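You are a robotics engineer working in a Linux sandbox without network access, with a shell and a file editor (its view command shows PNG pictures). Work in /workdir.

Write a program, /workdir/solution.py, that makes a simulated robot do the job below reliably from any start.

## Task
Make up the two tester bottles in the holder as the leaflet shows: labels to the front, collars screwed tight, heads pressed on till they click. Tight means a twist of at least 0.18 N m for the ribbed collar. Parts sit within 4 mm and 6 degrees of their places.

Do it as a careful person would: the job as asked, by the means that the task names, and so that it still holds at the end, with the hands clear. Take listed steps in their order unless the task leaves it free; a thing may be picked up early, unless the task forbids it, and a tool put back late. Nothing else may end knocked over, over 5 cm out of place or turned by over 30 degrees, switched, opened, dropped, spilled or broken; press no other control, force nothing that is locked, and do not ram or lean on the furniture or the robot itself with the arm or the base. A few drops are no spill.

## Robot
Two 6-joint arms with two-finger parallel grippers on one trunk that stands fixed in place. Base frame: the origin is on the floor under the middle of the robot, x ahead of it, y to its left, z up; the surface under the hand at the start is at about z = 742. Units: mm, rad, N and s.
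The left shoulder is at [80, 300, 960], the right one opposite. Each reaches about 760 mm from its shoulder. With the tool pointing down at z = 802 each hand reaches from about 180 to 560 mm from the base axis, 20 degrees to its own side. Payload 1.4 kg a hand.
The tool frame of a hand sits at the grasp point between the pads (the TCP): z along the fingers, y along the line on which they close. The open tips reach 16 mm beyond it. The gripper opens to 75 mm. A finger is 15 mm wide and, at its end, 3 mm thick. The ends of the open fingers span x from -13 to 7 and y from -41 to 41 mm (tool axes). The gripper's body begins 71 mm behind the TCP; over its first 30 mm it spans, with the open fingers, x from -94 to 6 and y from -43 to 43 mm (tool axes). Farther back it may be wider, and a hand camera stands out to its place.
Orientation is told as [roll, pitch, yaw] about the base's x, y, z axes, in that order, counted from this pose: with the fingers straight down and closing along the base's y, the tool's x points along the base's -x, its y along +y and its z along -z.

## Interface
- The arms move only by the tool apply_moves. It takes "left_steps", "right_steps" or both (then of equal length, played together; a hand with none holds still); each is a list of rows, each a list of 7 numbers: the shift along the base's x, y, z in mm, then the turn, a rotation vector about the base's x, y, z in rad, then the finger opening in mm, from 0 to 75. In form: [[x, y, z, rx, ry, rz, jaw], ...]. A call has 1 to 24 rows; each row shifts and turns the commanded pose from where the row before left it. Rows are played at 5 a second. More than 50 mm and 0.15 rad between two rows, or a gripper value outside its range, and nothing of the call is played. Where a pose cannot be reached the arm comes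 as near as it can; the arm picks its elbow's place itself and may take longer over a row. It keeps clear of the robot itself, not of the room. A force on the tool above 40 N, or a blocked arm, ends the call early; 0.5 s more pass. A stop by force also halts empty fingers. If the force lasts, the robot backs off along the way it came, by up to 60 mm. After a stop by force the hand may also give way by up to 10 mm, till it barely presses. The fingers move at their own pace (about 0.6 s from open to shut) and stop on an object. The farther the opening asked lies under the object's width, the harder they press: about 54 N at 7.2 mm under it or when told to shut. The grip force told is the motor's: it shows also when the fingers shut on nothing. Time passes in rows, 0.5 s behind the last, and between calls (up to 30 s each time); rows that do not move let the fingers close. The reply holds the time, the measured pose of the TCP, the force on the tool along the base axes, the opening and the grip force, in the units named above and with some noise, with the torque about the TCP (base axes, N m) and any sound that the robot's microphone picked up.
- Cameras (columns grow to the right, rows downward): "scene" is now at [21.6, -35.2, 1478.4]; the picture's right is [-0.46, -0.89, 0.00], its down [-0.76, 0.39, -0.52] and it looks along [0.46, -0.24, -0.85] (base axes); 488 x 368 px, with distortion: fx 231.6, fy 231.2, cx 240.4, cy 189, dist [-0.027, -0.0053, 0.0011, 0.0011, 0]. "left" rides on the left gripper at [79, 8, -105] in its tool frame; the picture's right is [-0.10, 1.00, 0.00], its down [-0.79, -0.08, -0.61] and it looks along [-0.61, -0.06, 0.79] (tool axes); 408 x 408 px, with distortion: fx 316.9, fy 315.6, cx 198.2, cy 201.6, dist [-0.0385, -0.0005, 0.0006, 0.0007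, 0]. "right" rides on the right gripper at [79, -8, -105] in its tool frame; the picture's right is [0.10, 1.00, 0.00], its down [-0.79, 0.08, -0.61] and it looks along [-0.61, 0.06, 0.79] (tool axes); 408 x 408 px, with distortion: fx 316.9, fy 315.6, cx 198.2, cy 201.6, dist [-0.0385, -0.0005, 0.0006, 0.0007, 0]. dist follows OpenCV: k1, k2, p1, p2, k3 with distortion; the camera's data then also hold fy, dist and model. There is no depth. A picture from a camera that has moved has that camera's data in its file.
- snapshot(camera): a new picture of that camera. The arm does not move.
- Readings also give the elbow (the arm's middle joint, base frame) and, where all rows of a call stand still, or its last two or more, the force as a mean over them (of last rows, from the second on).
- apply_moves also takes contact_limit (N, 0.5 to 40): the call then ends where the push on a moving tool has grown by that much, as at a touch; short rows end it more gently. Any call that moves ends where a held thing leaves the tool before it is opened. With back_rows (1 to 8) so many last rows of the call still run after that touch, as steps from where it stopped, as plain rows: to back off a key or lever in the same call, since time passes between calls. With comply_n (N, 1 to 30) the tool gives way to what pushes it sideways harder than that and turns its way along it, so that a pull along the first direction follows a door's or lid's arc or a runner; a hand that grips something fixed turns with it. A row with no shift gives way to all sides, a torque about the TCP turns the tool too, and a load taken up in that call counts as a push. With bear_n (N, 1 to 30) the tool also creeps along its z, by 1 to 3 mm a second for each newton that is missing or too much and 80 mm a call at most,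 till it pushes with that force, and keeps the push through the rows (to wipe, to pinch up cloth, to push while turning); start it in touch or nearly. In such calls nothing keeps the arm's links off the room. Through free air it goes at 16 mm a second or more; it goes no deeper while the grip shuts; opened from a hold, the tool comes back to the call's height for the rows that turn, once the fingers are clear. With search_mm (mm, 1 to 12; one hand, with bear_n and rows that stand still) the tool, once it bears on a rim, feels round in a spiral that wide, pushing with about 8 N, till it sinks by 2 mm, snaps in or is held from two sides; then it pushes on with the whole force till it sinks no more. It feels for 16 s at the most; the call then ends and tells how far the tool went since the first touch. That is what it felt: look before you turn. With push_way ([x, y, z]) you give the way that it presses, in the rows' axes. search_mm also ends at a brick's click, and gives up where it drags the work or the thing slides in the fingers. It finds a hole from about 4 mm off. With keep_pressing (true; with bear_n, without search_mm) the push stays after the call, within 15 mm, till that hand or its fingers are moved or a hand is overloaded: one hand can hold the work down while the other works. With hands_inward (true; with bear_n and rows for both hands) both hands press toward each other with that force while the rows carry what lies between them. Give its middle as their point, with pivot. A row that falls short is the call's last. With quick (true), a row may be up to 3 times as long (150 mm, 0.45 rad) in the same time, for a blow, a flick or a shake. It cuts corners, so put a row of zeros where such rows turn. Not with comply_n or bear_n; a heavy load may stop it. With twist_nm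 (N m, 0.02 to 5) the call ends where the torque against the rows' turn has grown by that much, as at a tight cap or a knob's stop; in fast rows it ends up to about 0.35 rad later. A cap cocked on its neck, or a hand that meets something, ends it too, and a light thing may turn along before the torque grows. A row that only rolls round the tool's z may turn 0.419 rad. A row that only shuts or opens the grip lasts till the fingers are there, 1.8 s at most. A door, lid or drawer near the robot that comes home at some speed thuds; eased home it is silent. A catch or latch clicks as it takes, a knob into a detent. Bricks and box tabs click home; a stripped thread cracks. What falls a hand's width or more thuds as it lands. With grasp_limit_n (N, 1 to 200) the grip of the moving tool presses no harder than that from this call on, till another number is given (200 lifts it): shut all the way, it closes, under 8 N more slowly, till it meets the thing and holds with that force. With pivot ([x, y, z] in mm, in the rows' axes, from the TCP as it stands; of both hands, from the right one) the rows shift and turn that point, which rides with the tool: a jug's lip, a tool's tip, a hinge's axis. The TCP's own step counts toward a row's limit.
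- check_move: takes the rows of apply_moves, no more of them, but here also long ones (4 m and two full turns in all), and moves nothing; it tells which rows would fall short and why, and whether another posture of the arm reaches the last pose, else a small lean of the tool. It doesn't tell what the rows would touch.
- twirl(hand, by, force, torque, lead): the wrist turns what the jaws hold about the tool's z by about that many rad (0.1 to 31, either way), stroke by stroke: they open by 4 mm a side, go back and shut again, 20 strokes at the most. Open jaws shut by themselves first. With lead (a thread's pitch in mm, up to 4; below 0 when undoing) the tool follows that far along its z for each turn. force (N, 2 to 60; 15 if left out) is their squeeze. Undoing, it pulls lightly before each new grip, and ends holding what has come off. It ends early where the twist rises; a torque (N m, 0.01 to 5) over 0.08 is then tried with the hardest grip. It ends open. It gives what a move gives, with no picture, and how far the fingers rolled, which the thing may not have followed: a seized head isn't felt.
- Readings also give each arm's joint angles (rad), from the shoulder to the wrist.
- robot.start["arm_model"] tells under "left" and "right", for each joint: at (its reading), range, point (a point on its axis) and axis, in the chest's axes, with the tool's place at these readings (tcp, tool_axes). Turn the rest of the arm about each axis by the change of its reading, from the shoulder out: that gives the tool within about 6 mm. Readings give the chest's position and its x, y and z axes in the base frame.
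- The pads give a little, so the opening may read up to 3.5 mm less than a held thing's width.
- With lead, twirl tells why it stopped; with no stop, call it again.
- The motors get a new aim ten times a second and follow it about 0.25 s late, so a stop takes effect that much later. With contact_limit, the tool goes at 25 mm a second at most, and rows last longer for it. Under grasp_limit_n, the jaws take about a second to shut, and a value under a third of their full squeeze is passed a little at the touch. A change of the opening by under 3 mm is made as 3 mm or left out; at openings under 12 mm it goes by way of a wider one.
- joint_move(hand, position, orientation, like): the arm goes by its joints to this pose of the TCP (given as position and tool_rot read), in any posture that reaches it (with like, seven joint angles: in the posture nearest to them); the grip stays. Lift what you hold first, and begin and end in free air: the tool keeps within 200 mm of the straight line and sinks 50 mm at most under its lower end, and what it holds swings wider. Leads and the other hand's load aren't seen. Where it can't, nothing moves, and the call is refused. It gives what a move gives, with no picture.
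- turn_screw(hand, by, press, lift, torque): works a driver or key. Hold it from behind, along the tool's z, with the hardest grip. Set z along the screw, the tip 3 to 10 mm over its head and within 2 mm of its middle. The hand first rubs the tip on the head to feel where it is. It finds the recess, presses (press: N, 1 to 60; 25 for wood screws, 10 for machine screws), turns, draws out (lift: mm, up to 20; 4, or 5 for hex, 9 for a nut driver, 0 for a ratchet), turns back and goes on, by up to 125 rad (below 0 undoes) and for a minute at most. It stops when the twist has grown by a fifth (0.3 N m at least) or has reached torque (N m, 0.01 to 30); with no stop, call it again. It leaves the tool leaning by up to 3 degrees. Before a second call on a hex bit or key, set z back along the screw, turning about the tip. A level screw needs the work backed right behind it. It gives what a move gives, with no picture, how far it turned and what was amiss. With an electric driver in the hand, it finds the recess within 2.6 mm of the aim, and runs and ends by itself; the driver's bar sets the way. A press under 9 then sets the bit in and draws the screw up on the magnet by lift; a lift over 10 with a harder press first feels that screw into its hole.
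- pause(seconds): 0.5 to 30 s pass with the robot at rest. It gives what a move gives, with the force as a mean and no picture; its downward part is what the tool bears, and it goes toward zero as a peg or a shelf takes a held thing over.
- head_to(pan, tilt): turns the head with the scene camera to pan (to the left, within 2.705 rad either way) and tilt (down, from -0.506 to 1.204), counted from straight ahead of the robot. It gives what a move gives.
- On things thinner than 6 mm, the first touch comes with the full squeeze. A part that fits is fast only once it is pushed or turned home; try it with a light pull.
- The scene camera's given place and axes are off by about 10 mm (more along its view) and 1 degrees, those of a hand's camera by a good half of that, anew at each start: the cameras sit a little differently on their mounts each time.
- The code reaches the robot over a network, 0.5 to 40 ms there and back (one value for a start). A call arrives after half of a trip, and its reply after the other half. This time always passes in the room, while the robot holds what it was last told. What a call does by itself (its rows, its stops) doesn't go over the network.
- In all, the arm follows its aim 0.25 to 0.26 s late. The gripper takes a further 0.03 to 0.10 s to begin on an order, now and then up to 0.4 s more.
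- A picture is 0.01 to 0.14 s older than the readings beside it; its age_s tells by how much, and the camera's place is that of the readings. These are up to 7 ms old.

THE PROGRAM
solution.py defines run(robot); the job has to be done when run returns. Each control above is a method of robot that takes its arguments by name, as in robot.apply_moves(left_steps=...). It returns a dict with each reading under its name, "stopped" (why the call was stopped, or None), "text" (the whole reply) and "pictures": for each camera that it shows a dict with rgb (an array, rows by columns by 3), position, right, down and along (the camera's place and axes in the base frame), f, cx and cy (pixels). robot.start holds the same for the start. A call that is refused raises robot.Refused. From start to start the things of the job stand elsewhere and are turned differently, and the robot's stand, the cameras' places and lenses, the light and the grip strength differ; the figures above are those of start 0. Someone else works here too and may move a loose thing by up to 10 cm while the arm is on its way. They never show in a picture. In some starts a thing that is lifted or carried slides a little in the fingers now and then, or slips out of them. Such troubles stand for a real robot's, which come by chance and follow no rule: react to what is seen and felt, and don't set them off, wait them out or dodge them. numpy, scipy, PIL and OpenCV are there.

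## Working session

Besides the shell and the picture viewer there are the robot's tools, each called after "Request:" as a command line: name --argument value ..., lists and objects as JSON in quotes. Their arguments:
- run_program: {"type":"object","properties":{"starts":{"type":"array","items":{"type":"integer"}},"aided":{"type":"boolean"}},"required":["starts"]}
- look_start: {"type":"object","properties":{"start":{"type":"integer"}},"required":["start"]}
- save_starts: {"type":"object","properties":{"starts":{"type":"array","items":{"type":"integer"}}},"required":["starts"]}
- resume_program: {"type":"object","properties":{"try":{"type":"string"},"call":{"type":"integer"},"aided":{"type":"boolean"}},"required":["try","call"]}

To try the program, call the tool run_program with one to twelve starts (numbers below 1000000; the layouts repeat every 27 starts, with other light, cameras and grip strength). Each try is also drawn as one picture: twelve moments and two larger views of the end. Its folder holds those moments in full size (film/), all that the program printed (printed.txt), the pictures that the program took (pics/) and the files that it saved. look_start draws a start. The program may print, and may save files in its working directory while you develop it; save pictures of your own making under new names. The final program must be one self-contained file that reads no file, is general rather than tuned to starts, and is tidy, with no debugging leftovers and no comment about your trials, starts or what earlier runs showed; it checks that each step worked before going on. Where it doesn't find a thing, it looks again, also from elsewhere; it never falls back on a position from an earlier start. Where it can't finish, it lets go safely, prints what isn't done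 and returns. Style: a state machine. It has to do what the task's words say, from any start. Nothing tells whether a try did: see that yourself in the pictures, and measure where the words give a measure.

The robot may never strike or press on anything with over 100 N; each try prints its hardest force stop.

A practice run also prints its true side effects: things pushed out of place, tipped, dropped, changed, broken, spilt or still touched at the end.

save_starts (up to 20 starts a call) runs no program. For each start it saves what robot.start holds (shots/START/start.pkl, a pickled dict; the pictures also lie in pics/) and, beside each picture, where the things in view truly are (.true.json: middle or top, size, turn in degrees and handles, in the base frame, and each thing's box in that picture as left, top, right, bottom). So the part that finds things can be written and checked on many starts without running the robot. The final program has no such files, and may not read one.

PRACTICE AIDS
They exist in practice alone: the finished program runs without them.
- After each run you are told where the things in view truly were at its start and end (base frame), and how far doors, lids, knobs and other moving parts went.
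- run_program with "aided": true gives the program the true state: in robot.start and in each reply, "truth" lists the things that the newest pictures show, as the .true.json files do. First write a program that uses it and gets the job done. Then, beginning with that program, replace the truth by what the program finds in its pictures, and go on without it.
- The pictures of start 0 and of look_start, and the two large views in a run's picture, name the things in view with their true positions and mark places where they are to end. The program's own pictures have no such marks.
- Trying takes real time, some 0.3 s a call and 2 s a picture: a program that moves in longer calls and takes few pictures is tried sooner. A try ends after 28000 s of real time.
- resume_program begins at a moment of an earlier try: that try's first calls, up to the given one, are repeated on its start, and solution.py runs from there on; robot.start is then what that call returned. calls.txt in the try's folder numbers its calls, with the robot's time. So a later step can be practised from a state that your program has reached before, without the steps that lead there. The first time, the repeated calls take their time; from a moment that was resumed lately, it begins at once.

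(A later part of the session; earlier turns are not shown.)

Request:
run_program --starts '[5,7,8,9,10,11,12,15,16,17,18,23]' --aided true

```text
start 5: the program ran to its end; ended at 755 s after 518 calls; force stops 0; side effects: none; picture: runs/025_start5/film.png
truly, at the start (base frame, mm): green bottle middle [518.0, 7.0, 836.0], turned -99.0 degrees; pump middle [464.0, -405.0, 861.0], turned -99.0 degrees; pink bottle middle [533.0, 106.0, 836.0], turned -99.0 degrees; pink neck ring middle [405.0, 110.0, 760.0], turned 148.0 degrees; pump middle [453.0, -474.0, 861.0], turned -99.0 degrees; ribbed collar middle [383.0, -349.0, 766.0], turned -99.0 degrees; pump head middle [355.0, -448.0, 767.0], turned -99.0 degrees; ribbed collar middle [375.0, -400.0, 766.0], turned -99.0 degrees; pump head middle [348.0, -497.0, 767.0], turned -99.0 degrees; bottle holder middle [420.0, -175.0, 774.0], turned -99.0 degrees; pump board middle [411.0, -432.0, 832.0], turned -99.0 degrees; bottle board middle [486.0, 62.0, 752.0], turned -99.0 degrees; tester leaflet middle [732.0, -294.0, 881.0], turned -92.0 degrees; orange towel middle [721.0, 239.0, 775.0], its own corners [[750.0, 115.0, 750.0], [679.0, 254.0, 752.0], [768.0, 272.0, 786.0], [745.0, 157.0, 791.0]], 17% lying open; teal t-shirt middle [597.0, -672.0, 776.0], its own corners (two of the hem, then the upper outer ends) [[657.0, -699.0, 750.0], [641.0, -609.0, 750.0], [616.0, -577.0, 749.0], [628.0, -760.0, 749.0]], the middle of its top edge [502.0, -636.0, 750.0], 20% lying open
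truly, at the end (base frame, mm): green bottle middle [432.0, -127.0, 840.0], turned -99.0 degrees; green neck ring middle [433.0, -127.0, 894.0], turned 11.0 degrees; pump middle [432.0, -128.0, 865.0], turned -60.0 degrees; pink bottle middle [417.0, -225.0, 840.0], turned -100.0 degrees; pink neck ring middle [418.0, -225.0, 894.0], turned 131.0 degrees; pump middle [418.0, -225.0, 865.0], turned -55.0 degrees; ribbed collar middle [432.0, -127.0, 915.0], turned -89.0 degrees; pump head middle [420.0, -125.0, 959.0], turned -102.0 degrees; ribbed collar middle [417.0, -225.0, 915.0], turned -42.0 degrees; pump head middle [405.0, -223.0, 959.0], turned -101.0 degrees; pump board middle [411.0, -432.0, 832.0], turned -99.0 degrees
collar for the green bottle: the right arm stopped in row 8 (right hand): the held thing left the tool; the commanded pose is now the measured one
collar for the green bottle: it can't be made out in the fingers
Both testers are made up.

start 7: the program ran to its end; ended at 776 s after 567 calls; force stops 0; side effects: none; picture: runs/025_start7/film.png
truly, at the start (base frame, mm): green bottle middle [517.0, -28.0, 822.0], turned -110.0 degrees; green neck ring middle [439.0, 117.0, 747.0], turned 18.0 degrees; pump middle [421.0, -430.0, 847.0], turned -104.0 degrees; pink bottle middle [552.0, 66.0, 822.0], turned -110.0 degrees; pink neck ring middle [441.0, -22.0, 748.0], turned -74.0 degrees; pump middle [404.0, -498.0, 847.0], turned -104.0 degrees; ribbed collar middle [346.0, -367.0, 752.0], turned -104.0 degrees; pump head middle [322.0, -468.0, 753.0], turned -83.0 degrees; ribbed collar middle [334.0, -417.0, 752.0], turned -104.0 degrees; pump head middle [297.0, -511.0, 753.0], turned -104.0 degrees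; pump board middle [366.0, -452.0, 818.0], turned -104.0 degrees; bottle holder middle [398.0, -197.0, 760.0], turned -104.0 degrees; bottle board middle [497.0, 33.0, 738.0], turned -110.0 degrees
truly, at the end (base frame, mm): green bottle middle [415.0, -150.0, 826.0], turned -104.0 degrees; green neck ring middle [414.0, -150.0, 880.0], turned 39.0 degrees; pump middle [415.0, -150.0, 851.0], turned -70.0 degrees; pink bottle middle [391.0, -247.0, 826.0], turned -105.0 degrees; pink neck ring middle [390.0, -247.0, 880.0], turned -100.0 degrees; pump middle [392.0, -247.0, 851.0], turned -71.0 degrees; ribbed collar middle [415.0, -150.0, 901.0], turned -18.0 degrees; pump head middle [403.0, -146.0, 945.0], turned -107.0 degrees; ribbed collar middle [391.0, -247.0, 901.0], turned -67.0 degrees; pump head middle [379.0, -243.0, 945.0], turned -106.0 degrees; pump board middle [366.0, -452.0, 818.0], turned -104.0 degrees
Both testers are made up.

start 8: the program ran to its end; ended at 685 s after 481 calls; force stops 0; side effects: none; picture: runs/025_start8/film.png
truly, at the start (base frame, mm): green bottle middle [541.0, 99.0, 828.0], turned -76.0 degrees; green neck ring middle [408.0, 175.0, 753.0], turned -86.0 degrees; pump middle [520.0, -314.0, 852.0], turned -94.0 degrees; pink bottle middle [531.0, 203.0, 828.0], turned -92.0 degrees; pink neck ring middle [403.0, 103.0, 752.0], turned 174.0 degrees; ribbed collar middle [450.0, -264.0, 758.0], turned 24.0 degrees; pump head middle [416.0, -366.0, 759.0], turned -94.0 degrees; ribbed collar middle [432.0, -317.0, 758.0], turned -94.0 degrees; pump head middle [412.0, -416.0, 759.0], turned -94.0 degrees; pump board middle [470.0, -346.0, 824.0], turned -94.0 degrees; bottle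 holder middle [451.0, -89.0, 766.0], turned -92.0 degrees; bottle board middle [490.0, 155.0, 744.0], turned -92.0 degrees
truly, at the end (base frame, mm): green bottle middle [457.0, -40.0, 832.0], turned -93.0 degrees; green neck ring middle [457.0, -40.0, 886.0], turned -80.0 degrees; pump middle [458.0, -40.0, 856.0], turned -53.0 degrees; pink bottle middle [453.0, -140.0, 832.0], turned -93.0 degrees; pink neck ring middle [453.0, -139.0, 886.0], turned 180.0 degrees; pump middle [454.0, -140.0, 856.0], turned -63.0 degrees; ribbed collar middle [453.0, -140.0, 907.0], turned 42.0 degrees; pump head middle [445.0, -39.0, 951.0], turned -93.0 degrees; ribbed collar middle [457.0, -40.0, 907.0], turned -121.0 degrees; pump head middle [441.0, -139.0, 951.0], turned -94.0 degrees; pump board middle [470.0, -346.0, 824.0], turned -94.0 degrees
Both testers are made up.

start 9: the program ran to its end; ended at 700 s after 494 calls; force stops 0; side effects: none; picture: runs/025_start9/film.png
truly, at the start (base frame, mm): green bottle middle [527.0, 227.0, 832.0], turned 18.0 degrees; green neck ring middle [493.0, 358.0, 758.0], turned -84.0 degrees; pump middle [537.0, -184.0, 857.0], turned -92.0 degrees; pink bottle middle [551.0, 331.0, 832.0], turned -92.0 degrees; pink neck ring middle [616.0, 202.0, 750.0], turned -133.0 degrees; pump middle [534.0, -254.0, 857.0], turned -92.0 degrees; ribbed collar middle [471.0, -129.0, 762.0], turned -159.0 degrees; pump head middle [434.0, -238.0, 763.0], turned -92.0 degrees; ribbed collar middle [449.0, -189.0, 762.0], turned -92.0 degrees; pump head middle [432.0, -288.0, 763.0], turned -92.0 degrees; bottle board middle [509.0, 283.0, 748.0], turned -92.0 degrees; pump board middle [488.0, -217.0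, 828.0], turned -92.0 degrees
truly, at the end (base frame, mm): green bottle middle [475.0, 90.0, 836.0], turned -94.0 degrees; green neck ring middle [475.0, 90.0, 890.0], turned -134.0 degrees; pump middle [476.0, 89.0, 861.0], turned -59.0 degrees; pink bottle middle [471.0, -10.0, 836.0], turned -93.0 degrees; pink neck ring middle [472.0, -11.0, 890.0], turned -167.0 degrees; pump middle [471.0, -10.0, 861.0], turned -68.0 degrees; ribbed collar middle [475.0, 90.0, 911.0], turned -168.0 degrees; pump head middle [441.0, -266.0, 761.0], turned 2.0 degrees; ribbed collar middle [471.0, -10.0, 911.0], turned -75.0 degrees; pump head middle [444.0, -301.0, 762.0], turned -90.0 degrees
collar for the pink bottle: it is not where it was
head for the green bottle: it is not where it was
head for the green bottle: no grip brings the head to its place
head for the green bottle: no grip brings the head to its place
head for the green bottle: no grip brings the head to its place
head for the green bottle: no grip brings the head to its place
head for the green bottle: no grip brings the head to its place
head for the green bottle: no grip brings the head to its place
head for the green bottle: no grip brings the head to its place
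head for the green bottle: no grip brings the head to its place
Not done: head for the green bottle; head for the pink bottle

start 10: the program ran to its end; ended at 721 s after 524 calls; force stops 1, the hardest at 40 N; side effects: none; picture: runs/025_start10/film.png
truly, at the start (base frame, mm): green bottle middle [418.0, 378.0, 831.0], turned -79.0 degrees; green neck ring middle [336.0, 457.0, 757.0], turned -106.0 degrees; pump middle [548.0, -13.0, 856.0], turned -75.0 degrees; pink bottle middle [413.0, 470.0, 831.0], turned -162.0 degrees; pink neck ring middle [498.0, 413.0, 749.0], turned -138.0 degrees; pump middle [566.0, -80.0, 856.0], turned -75.0 degrees; ribbed collar middle [452.0, 6.0, 761.0], turned -75.0 degrees; pump head middle [465.0, -95.0, 762.0], turned -75.0 degrees; ribbed collar middle [465.0, -44.0, 761.0], turned -75.0 degrees; pump head middle [478.0, -144.0, 762.0], turned -75.0 degrees; pump board middle [510.0, -59.0, 827.0], turned -75.0 degrees; bottle board middle [369.0, 420.0, 747.0], turned -79.0 degrees; teal t-shirt middle [776.0, -205.0, 771.0], its own corners (two of the hem, then the upper outer ends) [[842.0, -206.0, 745.0], [792.0, -129.0, 745.0], [756.0, -111.0, 744.0], [840.0, -273.0, 744.0]], the middle of its top edge [675.0, -210.0, 745.0], 20% lying open
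truly, at the end (base frame, mm): green bottle middle [408.0, 230.0, 835.0], turned -75.0 degrees; green neck ring middle [407.0, 230.0, 889.0], turned -177.0 degrees; pump middle [408.0, 230.0, 860.0], turned -53.0 degrees; pink bottle middle [433.0, 133.0, 835.0], turned -75.0 degrees; pink neck ring middle [432.0, 133.0, 889.0], turned -156.0 degrees; pump middle [433.0, 133.0, 860.0], turned -55.0 degrees; ribbed collar middle [408.0, 230.0, 910.0], turned -63.0 degrees; pump head middle [421.0, 130.0, 954.0], turned -76.0 degrees; ribbed collar middle [433.0, 133.0, 910.0], turned -78.0 degrees; pump head middle [395.0, 227.0, 954.0], turned -76.0 degrees; bottle board middle [369.0, 420.0, 747.0], turned -79.0 degrees; orange towel middle [528.0, 680.0, 770.0], its own corners [[604.0, 578.0, 745.0], [483.0, 677.0, 747.0], [558.0, 730.0, 781.0], [582.0, 614.0, 786.0]], 17% lying open
collar for the pink bottle: the left arm stopped in row 1 (left hand): the force on the tool passed its limit at 40 N (the readings are from after the stop); the commanded pose is now the measured one
Both testers are made up.

start 11: the program ran to its end; ended at 932 s after 695 calls; force stops 0; side effects: tester head2 is still touched; tester collar2 does not stay where it was left; tester ring2 does not stay where it was left; tester bottle2 does not stay where it was left; tester head2 does not stay where it was left; picture: runs/025_start11/film.png
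truly, at the start (base frame, mm): green bottle middle [486.0, 157.0, 821.0], turned 48.0 degrees; pump middle [555.0, -241.0, 845.0], turned -84.0 degrees; pink bottle middle [473.0, 233.0, 821.0], turned -21.0 degrees; pink neck ring middle [392.0, 145.0, 747.0], turned -30.0 degrees; pump middle [563.0, -310.0, 845.0], turned -84.0 degrees; ribbed collar middle [464.0, -207.0, 751.0], turned -84.0 degrees; pump head middle [461.0, -310.0, 752.0], turned -84.0 degrees; ribbed collar middle [469.0, -259.0, 751.0], turned -84.0 degrees; pump head middle [505.0, -354.0, 752.0], turned 61.0 degrees; bottle board middle [450.0, 231.0, 737.0], turned -84.0 degrees; pump board middle [511.0, -280.0, 817.0], turned -84.0 degrees; orange towel middle [644.0, 447.0, 759.0], its own corners [[703.0, 334.0, 734.0], [599.0, 451.0, 736.0], [681.0, 491.0, 770.0], [687.0, 373.0, 775.0]], 17% lying open
truly, at the end (base frame, mm): green bottle middle [455.0, 20.0, 825.0], turned -84.0 degrees; green neck ring middle [455.0, 19.0, 879.0], turned -54.0 degrees; pump middle [456.0, 20.0, 849.0], turned -45.0 degrees; pink bottle middle [533.0, -43.0, 813.0], turned -86.0 degrees; pink neck ring middle [511.0, -49.0, 861.0], turned -121.0 degrees; pump middle [522.0, -45.0, 834.0], turned -57.0 degrees; ribbed collar middle [455.0, 20.0, 900.0], turned -30.0 degrees; pump head middle [443.0, 19.0, 944.0], turned -86.0 degrees; ribbed collar middle [505.0, -51.0, 882.0], turned -28.0 degrees; pump head middle [500.0, -65.0, 924.0], turned 61.0 degrees; bottle holder middle [455.0, -30.0, 759.0], turned -84.0 degrees; pump board middle [511.0, -280.0, 817.0], turned -84.0 degrees; tester leaflet middle [772.0, -37.0, 865.0], turned -81.0 degrees; bottle board middle [450.0, 231.0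, 737.0], turned -84.0 degrees
head for the pink bottle: it does not sit right
head for the pink bottle: the right arm is held up
head for the pink bottle: the right arm is held up
head for the pink bottle: it did not click
head for the pink bottle: the right arm stopped in row 3 (right hand): the arm was blocked; the commanded pose is now the measured one
head for the pink bottle: the right arm is held up
head for the pink bottle: the right arm is held up
head for the pink bottle: the right arm stopped in row 3 (right hand): the arm was blocked; the commanded pose is now the measured one
head for the pink bottle: the right arm stopped in row 3 (right hand): the arm was blocked; the commanded pose is now the measured one
no room to put the head down
Not done: head for the pink bottle

start 12: the program ran to its end; ended at 726 s after 507 calls; force stops 0; side effects: none; picture: runs/025_start12/film.png
truly, at the start (base frame, mm): green bottle middle [489.0, 329.0, 824.0], turned -88.0 degrees; green neck ring middle [357.0, 357.0, 747.0], turned 15.0 degrees; pump middle [559.0, -69.0, 849.0], turned -73.0 degrees; pink bottle middle [499.0, 462.0, 824.0], turned -95.0 degrees; pink neck ring middle [434.0, 357.0, 750.0], turned -95.0 degrees; pump middle [579.0, -136.0, 849.0], turned -73.0 degrees; ribbed collar middle [478.0, -40.0, 754.0], turned 88.0 degrees; pump head middle [479.0, -155.0, 755.0], turned -73.0 degrees; ribbed collar middle [477.0, -103.0, 754.0], turned -73.0 degrees; pump head middle [494.0, -203.0, 755.0], turned -73.0 degrees; pump board middle [523.0, -117.0, 820.0], turned -73.0 degrees; bottle holder middle [451.0, 130.0, 762.0], turned -79.0 degrees; bottle board middle [448.0, 378.0, 740.0], turned -88.0 degrees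; teal t-shirt middle [782.0, -280.0, 764.0], its own corners (two of the hem, then the upper outer ends) [[848.0, -286.0, 737.0], [803.0, -205.0, 737.0], [769.0, -184.0, 737.0], [841.0, -352.0, 737.0]], the middle of its top edge [681.0, -277.0, 738.0], 20% lying open
truly, at the end (base frame, mm): green bottle middle [447.0, 180.0, 828.0], turned -79.0 degrees; green neck ring middle [445.0, 180.0, 882.0], turned -8.0 degrees; pump middle [447.0, 180.0, 853.0], turned -49.0 degrees; pink bottle middle [465.0, 82.0, 828.0], turned -79.0 degrees; pink neck ring middle [464.0, 82.0, 882.0], turned 179.0 degrees; pump middle [465.0, 82.0, 853.0], turned -46.0 degrees; ribbed collar middle [447.0, 180.0, 903.0], turned 62.0 degrees; pump head middle [434.0, 178.0, 947.0], turned -80.0 degrees; ribbed collar middle [465.0, 82.0, 903.0], turned -71.0 degrees; pump head middle [452.0, 80.0, 947.0], turned -81.0 degrees; bottle board middle [448.0, 378.0, 740.0], turned -88.0 degrees
Both testers are made up.

start 15: the program ran to its end; ended at 782 s after 561 calls; force stops 0; side effects: none; picture: runs/025_start15/film.png
truly, at the start (base frame, mm): green bottle middle [589.0, 53.0, 834.0], turned -103.0 degrees; green neck ring middle [466.0, 172.0, 752.0], turned 56.0 degrees; pump middle [555.0, -351.0, 859.0], turned -96.0 degrees; pink bottle middle [598.0, 170.0, 834.0], turned -151.0 degrees; pink neck ring middle [504.0, 112.0, 760.0], turned -24.0 degrees; pump middle [548.0, -421.0, 859.0], turned -96.0 degrees; ribbed collar middle [461.0, -274.0, 764.0], turned -168.0 degrees; pump head middle [449.0, -400.0, 765.0], turned -96.0 degrees; ribbed collar middle [467.0, -351.0, 764.0], turned -96.0 degrees; pump head middle [444.0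, -449.0, 765.0], turned -96.0 degrees; pump board middle [504.0, -381.0, 830.0], turned -96.0 degrees; bottle board middle [561.0, 110.0, 750.0], turned -103.0 degrees
truly, at the end (base frame, mm): green bottle middle [509.0, -76.0, 838.0], turned -96.0 degrees; green neck ring middle [508.0, -76.0, 892.0], turned 53.0 degrees; pump middle [509.0, -75.0, 863.0], turned -37.0 degrees; pink bottle middle [499.0, -175.0, 838.0], turned -96.0 degrees; pink neck ring middle [498.0, -176.0, 892.0], turned -44.0 degrees; pump middle [499.0, -175.0, 863.0], turned -41.0 degrees; ribbed collar middle [509.0, -76.0, 913.0], turned -177.0 degrees; pump head middle [496.0, -74.0, 957.0], turned -97.0 degrees; ribbed collar middle [499.0, -175.0, 913.0], turned -32.0 degrees; pump head middle [486.0, -173.0, 957.0], turned -97.0 degrees; pump board middle [504.0, -381.0, 830.0], turned -96.0 degrees
Both testers are made up.

start 16: the program ran to its end; ended at 738 s after 530 calls; force stops 0; side effects: none; picture: runs/025_start16/film.png
truly, at the start (base frame, mm): green bottle middle [505.0, 45.0, 827.0], turned -7.0 degrees; green neck ring middle [418.0, 203.0, 750.0], turned 56.0 degrees; pump middle [448.0, -348.0, 852.0], turned -101.0 degrees; pink bottle middle [542.0, 158.0, 827.0], turned -101.0 degrees; pink neck ring middle [446.0, 86.0, 753.0], turned -101.0 degrees; pump middle [435.0, -417.0, 852.0], turned -101.0 degrees; ribbed collar middle [371.0, -289.0, 757.0], turned -101.0 degrees; pump head middle [338.0, -386.0, 758.0], turned -101.0 degrees; ribbed collar middle [360.0, -340.0, 757.0], turned -101.0 degrees; pump head middle [328.0, -435.0, 758.0], turned -101.0 degrees; pump board middle [394.0, -373.0, 823.0], turned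 -101.0 degrees; bottle holder middle [415.0, -117.0, 765.0], turned -101.0 degrees; bottle board middle [493.0, 117.0, 743.0], turned -101.0 degrees
truly, at the end (base frame, mm): green bottle middle [430.0, -69.0, 831.0], turned -102.0 degrees; green neck ring middle [429.0, -69.0, 885.0], turned -35.0 degrees; pump middle [430.0, -68.0, 856.0], turned -59.0 degrees; pink bottle middle [410.0, -167.0, 831.0], turned -101.0 degrees; pink neck ring middle [409.0, -167.0, 885.0], turned -115.0 degrees; pump middle [411.0, -167.0, 856.0], turned -61.0 degrees; ribbed collar middle [430.0, -69.0, 906.0], turned -113.0 degrees; pump head middle [418.0, -65.0, 950.0], turned -103.0 degrees; ribbed collar middle [410.0, -167.0, 906.0], turned -30.0 degrees; pump head middle [398.0, -164.0, 950.0], turned -104.0 degrees; pump board middle [394.0, -373.0, 823.0], turned -101.0 degrees; teal t-shirt middle [569.0, -621.0, 767.0], its own corners (two of the hem, then the upper outer ends) [[627.0, -652.0, 741.0], [616.0, -560.0, 741.0], [592.0, -528.0, 740.0], [596.0, -711.0, 740.0]], the middle of its top edge [475.0, -581.0, 741.0], 20% lying open
Both testers are made up.

start 17: the program ran to its end; ended at 717 s after 536 calls; force stops 0; side effects: none; picture: runs/025_start17/film.png
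truly, at the start (base frame, mm): green bottle middle [543.0, 86.0, 824.0], turned -80.0 degrees; green neck ring middle [599.0, 208.0, 742.0], turned -92.0 degrees; pump middle [540.0, -307.0, 849.0], turned -88.0 degrees; pink bottle middle [531.0, 209.0, 824.0], turned -90.0 degrees; pink neck ring middle [396.0, 133.0, 747.0], turned 170.0 degrees; pump middle [542.0, -377.0, 849.0], turned -88.0 degrees; ribbed collar middle [450.0, -267.0, 754.0], turned -88.0 degrees; pump head middle [441.0, -370.0, 755.0], turned -88.0 degrees; ribbed collar middle [452.0, -319.0, 754.0], turned -88.0 degrees; pump head middle [443.0, -420.0, 755.0], turned -88.0 degrees; pump board middle [493.0, -344.0, 820.0], turned -88.0 degrees; bottle board middle [492.0, 159.0, 740.0], turned -90.0 degrees; bottle holder middle [463.0, -86.0, 762.0], turned -90.0 degrees
truly, at the end (base frame, mm): green bottle middle [468.0, -36.0, 828.0], turned -90.0 degrees; green neck ring middle [467.0, -36.0, 882.0], turned -119.0 degrees; pump middle [467.0, -36.0, 853.0], turned -53.0 degrees; pink bottle middle [468.0, -137.0, 828.0], turned -90.0 degrees; pink neck ring middle [467.0, -136.0, 882.0], turned 169.0 degrees; pump middle [469.0, -137.0, 853.0], turned -56.0 degrees; ribbed collar middle [468.0, -36.0, 903.0], turned -25.0 degrees; pump head middle [454.0, -35.0, 947.0], turned -92.0 degrees; ribbed collar middle [468.0, -137.0, 903.0], turned -28.0 degrees; pump head middle [456.0, -137.0, 947.0], turned -92.0 degrees; pump board middle [493.0, -344.0, 820.0], turned -88.0 degrees
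Both testers are made up.

start 18: the program ran to its end; ended at 792 s after 566 calls; force stops 0; side effects: none; picture: runs/025_start18/film.png
truly, at the start (base frame, mm): green bottle middle [599.0, 212.0, 834.0], turned -95.0 degrees; green neck ring middle [530.0, 351.0, 760.0], turned 97.0 degrees; pump middle [587.0, -204.0, 859.0], turned -93.0 degrees; pink bottle middle [607.0, 312.0, 834.0], turned -95.0 degrees; pink neck ring middle [534.0, 198.0, 760.0], turned 57.0 degrees; pump middle [583.0, -274.0, 859.0], turned -93.0 degrees; ribbed collar middle [487.0, -122.0, 762.0], turned -7.0 degrees; pump head middle [483.0, -257.0, 765.0], turned -93.0 degrees; ribbed collar middle [481.0, -189.0, 764.0], turned -179.0 degrees; pump head middle [480.0, -307.0, 765.0], turned -93.0 degrees; pump board middle [537.0, -236.0, 830.0], turned -93.0 degrees; bottle board middle [563.0, 265.0, 750.0], turned -95.0 degrees; bottle holder middle [521.0, 20.0, 772.0], turned -93.0 degrees; teal t-shirt middle [745.0, -457.0, 774.0], its own corners (two of the hem, then the upper outer ends) [[807.0, -478.0, 748.0], [783.0, -390.0, 748.0], [755.0, -361.0, 747.0], [785.0, -541.0, 747.0]], the middle of its top edge [647.0, -430.0, 748.0], 20% lying open; orange towel middle [781.0, 462.0, 773.0], its own corners [[822.0, 341.0, 748.0], [737.0, 473.0, 750.0], [825.0, 500.0, 784.0], [812.0, 382.0, 789.0]], 17% lying open
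truly, at the end (base frame, mm): green bottle middle [528.0, 70.0, 838.0], turned -93.0 degrees; green neck ring middle [527.0, 69.0, 892.0], turned 52.0 degrees; pump middle [529.0, 70.0, 863.0], turned -55.0 degrees; pink bottle middle [523.0, -30.0, 838.0], turned -94.0 degrees; pink neck ring middle [523.0, -30.0, 892.0], turned 13.0 degrees; pump middle [523.0, -31.0, 863.0], turned -56.0 degrees; ribbed collar middle [528.0, 70.0, 913.0], turned -40.0 degrees; pump head middle [516.0, 71.0, 958.0], turned -95.0 degrees; ribbed collar middle [523.0, -30.0, 913.0], turned -173.0 degrees; pump head middle [510.0, -30.0, 958.0], turned -95.0 degrees
collar for the pink bottle: it did not go down tight
Both testers are made up.

start 23: the program ran to its end; ended at 821 s after 614 calls; force stops 0; side effects: none; picture: runs/025_start23/film.png
truly, at the start (base frame, mm): green bottle middle [450.0, 308.0, 819.0], turned -84.0 degrees; green neck ring middle [322.0, 435.0, 743.0], turned 70.0 degrees; pump middle [563.0, -79.0, 844.0], turned -77.0 degrees; pink bottle middle [422.0, 446.0, 819.0], turned 119.0 degrees; pink neck ring middle [433.0, 367.0, 745.0], turned 4.0 degrees; pump middle [578.0, -147.0, 844.0], turned -77.0 degrees; ribbed collar middle [468.0, -56.0, 749.0], turned -77.0 degrees; pump head middle [478.0, -159.0, 750.0], turned -77.0 degrees; ribbed collar middle [479.0, -107.0, 749.0], turned -77.0 degrees; pump head middle [489.0, -208.0, 750.0], turned -77.0 degrees; pump board middle [524.0, -124.0, 815.0], turned -77.0 degrees; bottle board middle [405.0, 354.0, 735.0], turned -84.0 degrees; bottle holder middle [439.0, 118.0, 757.0], turned -77.0 degrees; teal t-shirt middle [785.0, -279.0, 759.0], its own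 corners (two of the hem, then the upper outer ends) [[850.0, -283.0, 733.0], [803.0, -204.0, 733.0], [767.0, -185.0, 732.0], [846.0, -350.0, 732.0]], the middle of its top edge [683.0, -281.0, 733.0], 20% lying open
truly, at the end (base frame, mm): green bottle middle [432.0, 168.0, 823.0], turned -77.0 degrees; green neck ring middle [432.0, 167.0, 877.0], turned -77.0 degrees; pump middle [433.0, 168.0, 848.0], turned -55.0 degrees; pink bottle middle [454.0, 70.0, 823.0], turned -77.0 degrees; pink neck ring middle [453.0, 70.0, 877.0], turned -89.0 degrees; pump middle [454.0, 71.0, 848.0], turned -37.0 degrees; ribbed collar middle [454.0, 70.0, 898.0], turned -101.0 degrees; pump head middle [420.0, 166.0, 943.0], turned -79.0 degrees; ribbed collar middle [432.0, 168.0, 898.0], turned -50.0 degrees; pump head middle [442.0, 68.0, 943.0], turned -79.0 degrees; bottle board middle [405.0, 354.0, 735.0], turned -84.0 degrees
Both testers are made up.
```

```bash
cd /workdir && ls && wc -l src/*.py && cat mk.sh lg.sh && cat ed.py
```

```text
dev
ed.py
lg.sh
mk.sh
pics
runs
shots
solution.py
src
src_v1
start0
tab.py
  181 src/a_geometry.py
  258 src/b_shapes.py
  142 src/c_vision.py
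  368 src/d_world.py
  120 src/e_finder.py
  277 src/f_planner.py
  133 src/g_hands.py
   86 src/h_eyes.py
  369 src/j_job.py
 1934 total
#!/bin/bash
# mk.sh [extra python lines | file]
cd /workdir; { for f in src/[a-y]_*.py; do cat $f; echo; done; cat dev/z_dev.py; for a in "$@"; do if [ -f "$a" ]; then cat "$a"; else echo "$a"; fi; done; } > solution.py; python3 -c "import solution"
#!/bin/bash
# lg.sh RUN from to [calls]: log section, pictures reduced to the working part
python3 - "$@" <<'P'
import sys,re,glob
r=sys.argv[1];d=sorted(glob.glob(f'/workdir/runs/{r}*' if '_' not in r else f'/workdir/runs/{r.split("_")[0]}_start{r.split("_")[1]}'))[0]
N=['grbo','pibo','grri','piri','pu0','pu1','co0','co1','he0','he1'];on=False;i=-1
for l in open(d+'/log.txt'):
    m=re.match(r'== \w+ step(-?\d+)',l)
    if m: i=int(m[1])
    if on and re.search(sys.argv[3],l): break
    on=on or re.search(sys.argv[2],l)
    if not on: continue
    if l.startswith('   ') and len(sys.argv)<5 and not l.startswith('    ^'): continue
    if l.startswith('  p') and i>=0: l=re.sub(r' (ho|bobo|pubo|grbo|pibo|grri|piri|pu\d|co\d|he\d)(\d+:\d+)',lambda m:m[0] if m[1] in(N[i],N[i%2] if i>1 else 'ho',N[4+i%2] if i>5 else '') else '',l)
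    print(re.sub(r'\[ ','[',re.sub(r'(?<=\S) +',' ',l.rstrip()))[:330])
P
def sub(p,*pairs):
    p='/workdir/'+p;s=open(p).read()
    for a,b in zip(pairs[::2],pairs[1::2]):
        assert a in s,(p,a);s=s.replace(a,b)
    open(p,'w').write(s)
def cut(p,a,b,new):
    p='/workdir/'+p;s=open(p).read();i=s.index(a);j=s.index(b,i) if b else len(s);open(p,'w').write(s[:i]+new+s[j:])
```

```bash
cd /workdir && cat src/j_job.py
```

```text
# ------------------------------------------------------------------------------------------ job

BOTTLE_HOLD = Hold(height=147, width=23.4, force=25, pad=(-2, 0, 4))
RING_HOLD = Hold(height=10.5, width=36.5, force=12, pad=(0, 0, 9))
PUMP_HOLD = Hold(height=166, width=11.4, force=20, pad=(-1, 0, 6))
COLLAR_HOLD = Hold(height=13, width=32, force=20, pad=(-1, 0, 7))
HEAD_HOLD = Hold(height=16, width=24, force=30, pad=(-1, 0, 6), azimuths=(-20, -10, 0, 10, 20, 160, 170, 180, 190, 200))
PUMP_SEAT = NECK_TOP - FLANGE
THREAD_LENGTH, THREAD_PITCH = 6.0, 3.0
FIRM_GRIP, HARDEST_PRESS = 45, 31
SCREWING, PROVING = (40, 29, 0.45), (24, 11, 0.24)  # grip force, pace, and the twist that ends a stroke
SETBACKS_PER_STEP = 8


def leaflet(world):
    """The steps in the leaflet's order, the green bottle's part before the pink one's."""
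    steps = [Step(bottle, BOTTLE_HOLD, world.holder, shift((POCKET_X, y, PLATE_TOP)), (POCKET_TOP - PLATE_TOP,))
             for bottle, y in zip(world.bottles, (POCKET_Y, -POCKET_Y))]
    for parts, hold, seat, gates, proud in ((world.rings, RING_HOLD, SHOULDER_TOP, (NECK_TOP - SHOULDER_TOP,), 0),
                                            (world.pumps, PUMP_HOLD, PUMP_SEAT, (FLANGE, 36), 0),
                                            (world.collars, COLLAR_HOLD, NECK_TOP - 15, (53, 35, 25, 16), THREAD_LENGTH),
                                            (world.heads, HEAD_HOLD, PUMP_SEAT + STEM_STEP, (STEM_TOP - STEM_STEP,), 0)):
        steps += [Step(part, hold, bottle, shift(seat * Z), gates, proud) for part, bottle in zip(parts, world.bottles)]
    return steps


class State(Enum):
    SURVEY = auto()
    INSPECT = auto()
    CHOOSE = auto()
    LOCATE = auto()
    PICK = auto()
    SET_ASIDE = auto()
    CARRY = auto()
    INSERT = auto()
    PRESS = auto()
    RELEASE = auto()
    TIGHTEN = auto()
    RECOVER = auto()
    FINISH = auto()
    DONE = auto()


class Job:
    """The state machine. Each state is a method that gives the next state, or raises Trouble."""

    def __init__(self, robot):
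        self.robot, self.world = robot, World(robot.start)
        self.planner = Planner(self.world)
        self.hands = {arm: Hand(robot, self.planner, arm) for arm in self.world.arms.values()}
        self.eyes = Eyes(robot, self.planner, self.hands)
        self.steps = leaflet(self.world)
        self.step, self.transfer = self.steps[0], None
        self.state = State.SURVEY

    @property
    def hand(self):
        return self.hands[self.transfer.arm]

    @property
    def helper(self):
        return self.hands[self.world.other(self.transfer.arm)]

    def run(self):
        while self.state is not State.DONE:
            self.advance()

    def advance(self):
        try:
            self.state = getattr(self, self.state.name.lower())()
        except (Trouble, self.robot.Refused) as trouble:
            print(f"{self.step}: {trouble}")
            self.step.setbacks += 1
            self.state = State.RECOVER if self.step.setbacks <= SETBACKS_PER_STEP else State.FINISH

    def survey(self):
        """Clears the view and finds the large things with the head's camera."""
        world = self.world
        for arm, hand in self.hands.items():
            hand.tuck()
            self.eyes.set_camera(arm)
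        wanted = [world.holder, world.pump_board, *world.bottles, world.bottle_board]
        for aim in ((450, 0, 0), (450, 200, 0), (450, -200, 0)):
            self.eyes.turn_head(aim)
            self.eyes.look("scene")
            for thing in wanted:
                if not thing.known:
                    self.eyes.find(thing, origin(world.holder.pose) if world.holder.known else np.array(aim), 480)
            if all(thing.known for thing in wanted):
                for bottle in world.bottles:
                    self.eyes.find(bottle, origin(bottle.pose), 50)
                return State.INSPECT
        raise Trouble("not found: " + ", ".join(thing.name for thing in wanted if not thing.known))

    def inspect(self):
        """Looks at the work with each hand, which finds the small parts and the arm's own errors."""
        world = self.world
        for arm, board, parts in ((world.arms["left"], world.bottle_board, world.rings),
                                  (world.arms["right"], world.pump_board, world.collars + world.heads)):
            middle = carry(world.holder.pose, 30 * Z)
            self.eyes.go_and_look(arm, middle, distance=400, behind=[world.holder])
            for aside in (-25 * DEG, 25 * DEG):
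                spot = carry(board.pose, 60 * Z)
                matches = self.eyes.go_and_look(arm, spot, arm.bearing(spot) + aside, 300)
                for part in parts:
                    if not part.known or matches[part].due > 30 and not matches[part].good:
                        world.lose(part, board.pose)
                        self.eyes.find(part, spot, 220)
            if board is world.pump_board:
                for pump, y in zip(world.pumps, (RACK_HOLE_Y, -RACK_HOLE_Y)):
                    hole = board.pose @ shift((RACK_X, y, RACK_TOP))
                    world.put(pump, hole @ shift(-FLANGE * Z), spread((1, 1, 0), (1.5, 1.5, 0.3)), beside=board, frame=hole)
                self.eyes.go_and_look(arm, carry(board.pose, (RACK_X, 0, RACK_TOP)), distance=260, dip=20 * DEG, behind=[board])
            for aside in (-30 * DEG, 30 * DEG):
                self.eyes.go_and_look(arm, middle, arm.bearing(middle) + aside, 240, behind=[world.holder])
            self.hands[arm].park()
        return State.CHOOSE

    def choose(self):
        """Takes the first step that is not done, after a glance whether the large things still stand where they did."""
        step = next((step for step in self.steps if not step.done), None)
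        if step is None:
            return State.FINISH
        self.step, matches = step, self.eyes.look("scene")
        for thing in self.world.fixtures + [each.part for each in self.steps[:2] if not each.placed]:
            if matches[thing].bad and not thing.hand:
                self.eyes.find(thing, origin(thing.pose), 130)
        if not step.part.known:
            return State.LOCATE
        if step.placed:
            return State.TIGHTEN
        return State.CARRY if step.part.hand else State.PICK

    def locate(self):
        """Searches for the part, in widening circles around the place where it was last seen."""
        part = self.step.part
        last = np.array([*origin(part.pose)[:2], origin(self.world.table.pose)[2] + 15])
        for spot in [last, *(last + 150 * compass(6))]:
            for arm in sorted(self.hands, key=lambda arm: -arm.side * spot[1]):
                self.hands[self.world.other(arm)].park()
                if self.eyes.go_and_look(arm, spot + 40 * Z, distance=280, dip=55 * DEG) and self.eyes.find(part, spot, 250):
                    return State.PICK
        raise Trouble("it is nowhere to be seen")

    def pick(self):
        world, part, hold = self.world, self.step.part, self.step.hold
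        self.transfer = self.planner.transfer(self.step)
        hand, arm, grip = self.hand, self.transfer.arm, self.transfer.grip
        self.helper.park()
        hand.open(min(hand.opening, hold.opening))
        hand.travel(backed_off(part.pose @ grip))
        hand.open(hold.opening)
        world.loosen(part, spread((0, 0, 3), (2, 2, 0)), shift(origin(part.pose)))
        self.expect(self.eyes.look(arm.name)[part].good)
        hand.move(backed_off(part.pose @ grip, 18))
        self.expect(not self.eyes.look(arm.name)[part].bad)
        hand.settle(part.pose @ grip, 0.8)
        self.eyes.look(arm.name)
        lift = self.planner.lift_height(part)
        hand.shut(hold.force)
        if not -5 < arm.gap - hold.width < 2:
            raise Trouble("the fingers missed it")
        self.take_up()
        hand.move(shift(lift * Z) @ arm.pose)
        return State.CARRY if self.transfer.stop is None else State.SET_ASIDE

    def expect(self, seen):
        """Gives up the approach to a part that is not seen at its place."""
        part = self.step.part
        if not seen:
            self.world.lose(part, part.pose)
            raise Trouble("it is not where it was")

    def take_up(self):
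        """Enters the part as held: the fingers have brought its axis into their middle plane."""
        part, arm = self.step.part, self.transfer.arm
        across, pinch = arm.pose[:3, 1], carry(part.pose, self.step.hold.height * Z)
        centred = aligned(part.pose, z_axis(part.pose) - across * (across @ z_axis(part.pose)), pinch)
        centred = shift(across * (across @ (origin(arm.pose) - pinch))) @ centred
        self.world.put(part, centred, spread(3, (1.5, 0.7, 1.5)), beside=arm, hand=arm, frame=arm.pose)

    def tool_for(self, goal):
        """The tool pose that brings the held part to a goal; a round part keeps its heading."""
        part = self.step.part
        if part.shape.round:
            goal = pose(aligned(part.pose, z_axis(goal))[:3, :3], origin(goal))
        return goal @ inverse(part.local)

    def watch(self, sway=0.0):
        """Looks with both hands how the held part sits in the fingers and over its base, which a touch may sway."""
        world, part, base, tool = self.world, self.step.part, self.step.base, self.hand.arm.pose
        if base in world.bottles:
            world.jostle(world.stack_on(base), spread((0.5, 0.5, 0.3), (0.3, 0.3, 0)), base.pose)
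            world.tie(base, world.holder, aligned(base.pose, z_axis(world.holder.pose)), spread((sway + 0.1, sway + 0.1, 90), 100))
        self.world.loosen(part, spread(0.7, 0.4), tool)
        return [self.eyes.track(part, hand.arm.name, spread((2, 6, 2), (3, 1, 3)), tool) for hand in (self.hand, self.helper)]

    def bring_helper(self, points, behind):
        """Has the free hand look at the held part from the side."""
        arm = self.transfer.arm
        facing = np.arctan2(-arm.pose[0, 1], arm.pose[1, 1])
        self.eyes.go_and_look(self.helper.arm, points, facing + arm.side * 85 * DEG, 220, 20 * DEG, behind)

    def set_aside(self):
        """Puts the part down on the table, to take it again with another grip."""
        part, stop, hand = self.step.part, self.transfer.stop, self.hand
        hand.travel(shift(30 * Z) @ stop @ inverse(part.local))
        self.bring_helper(carry(part.pose, part.shape.middle), [part])
        self.watch()
        hand.move(self.tool_for(shift(6 * Z) @ stop))
        self.watch()
        hand.move(self.tool_for(stop), 3)
        self.let_go()
        self.world.set_down(part, stop, 3)
        hand.move(backed_off(hand.arm.pose))
        self.eyes.look(hand.arm.name)
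        return State.CHOOSE

    def let_go(self):
        part, hand = self.step.part, self.hand
        self.world.put(part, part.pose, spread(2, 2), beside=part, frame=hand.arm.pose)
        hand.open(self.step.hold.opening)

    def carry(self):
        """Brings the part over its seat."""
        step, hand, arm = self.step, self.hand, self.transfer.arm
        part, rise = step.part, step.entry + self.planner.HOVER
        tools = step.goal @ turn(Z, np.arange(0, 360, 5) * DEG if part.shape.round else np.zeros(1)) @ inverse(part.local)
        stack = self.world.stack_on(step.base)
        cost = self.planner.handling_cost(arm, tools, rise, step.hold, stack + [part])
        self.helper.park()
        if not np.isfinite(cost.min()):
            self.transfer.stop = self.planner.nearest_stop(part, step.hold)
            return State.SET_ASIDE
        hand.travel(shift(rise * Z) @ tools[cost.argmin()])
        self.world.jostle(stack, spread((0, 0, 1), (1, 1, 0)), step.base.pose)
        self.world.loosen(part, spread((1, 3, 1), (1.5, 0.3, 1.5)), arm.pose)
        self.bring_helper(carry(step.goal, np.outer(step.entry + np.array([-10, 0, 15]), Z)), stack + [part])
        if not any(match.good for match in self.watch()):
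            raise Trouble("it can't be made out in the fingers")
        return State.PRESS if part in self.world.heads else State.INSERT

    def line_up(self, above):
        """Steers the held part by sight to a point in the frame of its seat."""
        for _ in range(4):
            self.hand.settle(self.tool_for(self.step.goal @ shift(above)), 0.7)
            self.watch()
            if np.linalg.norm((origin(self.step.offset) - above)[:2]) < 1:
                break

    def insert(self):
        """Lowers the part through each narrow place; where it catches, it is lifted and tried a little aside."""
        step, hand = self.step, self.hand
        for gate in step.gates:
            for tries, aside in enumerate([0 * Z, 0 * Z, *1.3 * compass(4)]):
                if tries or gate == step.entry or np.linalg.norm(origin(step.offset) - (gate + 4) * Z) > 1.5:
                    self.line_up((gate + 4) * Z + aside)
                hand.move(self.tool_for(step.goal @ shift((gate - 6) * Z + aside)), 5)
                self.watch(sway=2)
                if origin(step.offset)[2] < gate - 2:
                    break
            else:
                raise Trouble("it catches on the way to its seat")
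        hand.move(self.tool_for(step.goal @ shift((step.proud + 0.3) * Z)), 5)
        return State.RELEASE

    def press(self):
        """Presses the head on until it clicks."""
        step, hand = self.step, self.hand
        hand.shut(FIRM_GRIP)
        hand.clicked = False
        self.line_up((step.entry + 3) * Z)
        hand.move(self.tool_for(step.goal @ shift((step.entry - 2) * Z)), 3)
        hand.press(self.tool_for(step.goal), HARDEST_PRESS)
        if not hand.clicked:
            raise Trouble("it did not click")
        return State.RELEASE

    def release(self):
        """Lets go, and sees whether the part stays at its seat."""
        step, world = self.step, self.world
        world.jostle(world.stack_on(step.base), spread((0, 0, 0.5), (0.7, 0.7, 0)), step.base.pose)
        self.let_go()
        self.hand.move(backed_off(self.hand.arm.pose))
        pinch = step.part.pose @ shift(step.hold.height * Z)
        matches = [self.eyes.track(step.part, hand.arm.name, spread(5, 4), pinch) for hand in (self.helper, self.hand)]
        self.expect(any(match.good for match in matches))
        if not step.sits(step.proud):
            raise Trouble("it does not sit right")
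        world.tie(step.part, step.base, self.levelled(step.proud), spread((0.3, 0.3, 30), (3, 3, 0.4)))
        step.placed, step.done = True, not step.proud
        return State.CHOOSE

    def levelled(self, height):
        """The part's pose at a height over its seat, turned as it is now."""
        goal = self.step.goal
        return pose(aligned(self.step.part.pose, z_axis(goal))[:3, :3], carry(goal, height * Z))

    def tighten(self):
        """Screws the collar down stroke by stroke, until it has twice withstood the twist from a new grip."""
        step, world = self.step, self.world
        arm, tools = self.planner.stroke(step)
        grips, swept = inverse(step.goal) @ tools, np.abs(np.unwrap(heading(tools)) - heading(tools[0]))
        self.transfer = Transfer(arm, grips[0])
        hand, proud = self.hand, np.clip(origin(step.offset)[2], 0, step.proud)
        self.helper.park()
        hand.open(min(hand.opening, step.hold.opening))
        hand.travel(backed_off(shift(proud * Z) @ tools[0]))
        hand.open(step.hold.opening)
        self.eyes.look(arm.name)
        hand.move(shift(proud * Z) @ step.goal @ grips[0])
        self.eyes.look(arm.name)
        withstood, resisted = 0, False
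        for _ in range(int(6 * np.pi / swept[-1]) + 8):
            heights = np.maximum(proud - swept / (2 * np.pi) * THREAD_PITCH, 0)
            tools = shift(heights[:, None] * Z) @ step.goal @ grips
            grip, stride, torque = PROVING if resisted else SCREWING
            hand.shut(grip)
            start = arm.pose
            resisted = hand.twist(shift(-0.7 * Z * (proud > 0)) @ tools, stride, torque)
            turned = -heading(arm.pose @ inverse(start))
            hand.open(step.hold.opening)
            withstood = withstood + 1 if resisted and turned < 5 * DEG else 0
            if withstood == 2:
                break
            proud = 0.0 if resisted else heights[-1]
            hand.follow(arm.solve(shift(proud * Z) @ step.goal @ grips[swept <= max(turned, 0)][::-1]), 45)
        hand.move(backed_off(arm.pose))
        world.jostle(world.stack_on(step.base), spread((0.1, 0.1, 2), (1.5, 1.5, 0)), step.base.pose)
        for each in self.steps:
            if each.base is step.base and each.placed:
                play = 1.2 if each.part in world.rings else 0.4
                world.put(each.part, each.goal, spread((0.2, 0.2, 0), (play, play, 2 if each is step else 0.3)), step.base,
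                          frame=step.goal)
        if not self.eyes.look(arm.name)[step.part].good or not step.sits() or withstood < 2:
            raise Trouble("it did not go down tight")
        step.done = True
        return State.CHOOSE

    def recover(self):
        """Gets the hands clear after a setback, and notes a part that has left the fingers."""
        for arm, hand in self.hands.items():
            if hand.load and arm.gap < 3:
                self.world.lose(hand.load, hand.load.pose)
            if hand.load:
                hand.move(shift(self.planner.lift_height(hand.load) * Z) @ arm.pose)
            elif min(self.planner.clearance(arm, arm.joints)) < 12:
                hand.open(max(hand.opening, arm.gap + 12 if hand.opening == 0 else 0))
                hand.move(backed_off(arm.pose))
        return State.CHOOSE if self.world.holder.known else State.SURVEY

    def finish(self):
        """Puts down what is still held, draws the hands clear and tells what is not done."""
        for hand in sorted(self.hands.values(), key=lambda hand: hand.load is None):
            try:
                if hand.load:
                    self.transfer.stop = self.planner.nearest_stop(hand.load, self.step.hold)
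                    self.set_aside()
                hand.park()
            except (Trouble, self.robot.Refused) as trouble:
                print(trouble)
        undone = [str(step) for step in self.steps if not step.done]
        print("Not done: " + "; ".join(undone) if undone else "Both testers are made up.")
        return State.DONE


def run(robot):
    Job(robot).run()
```

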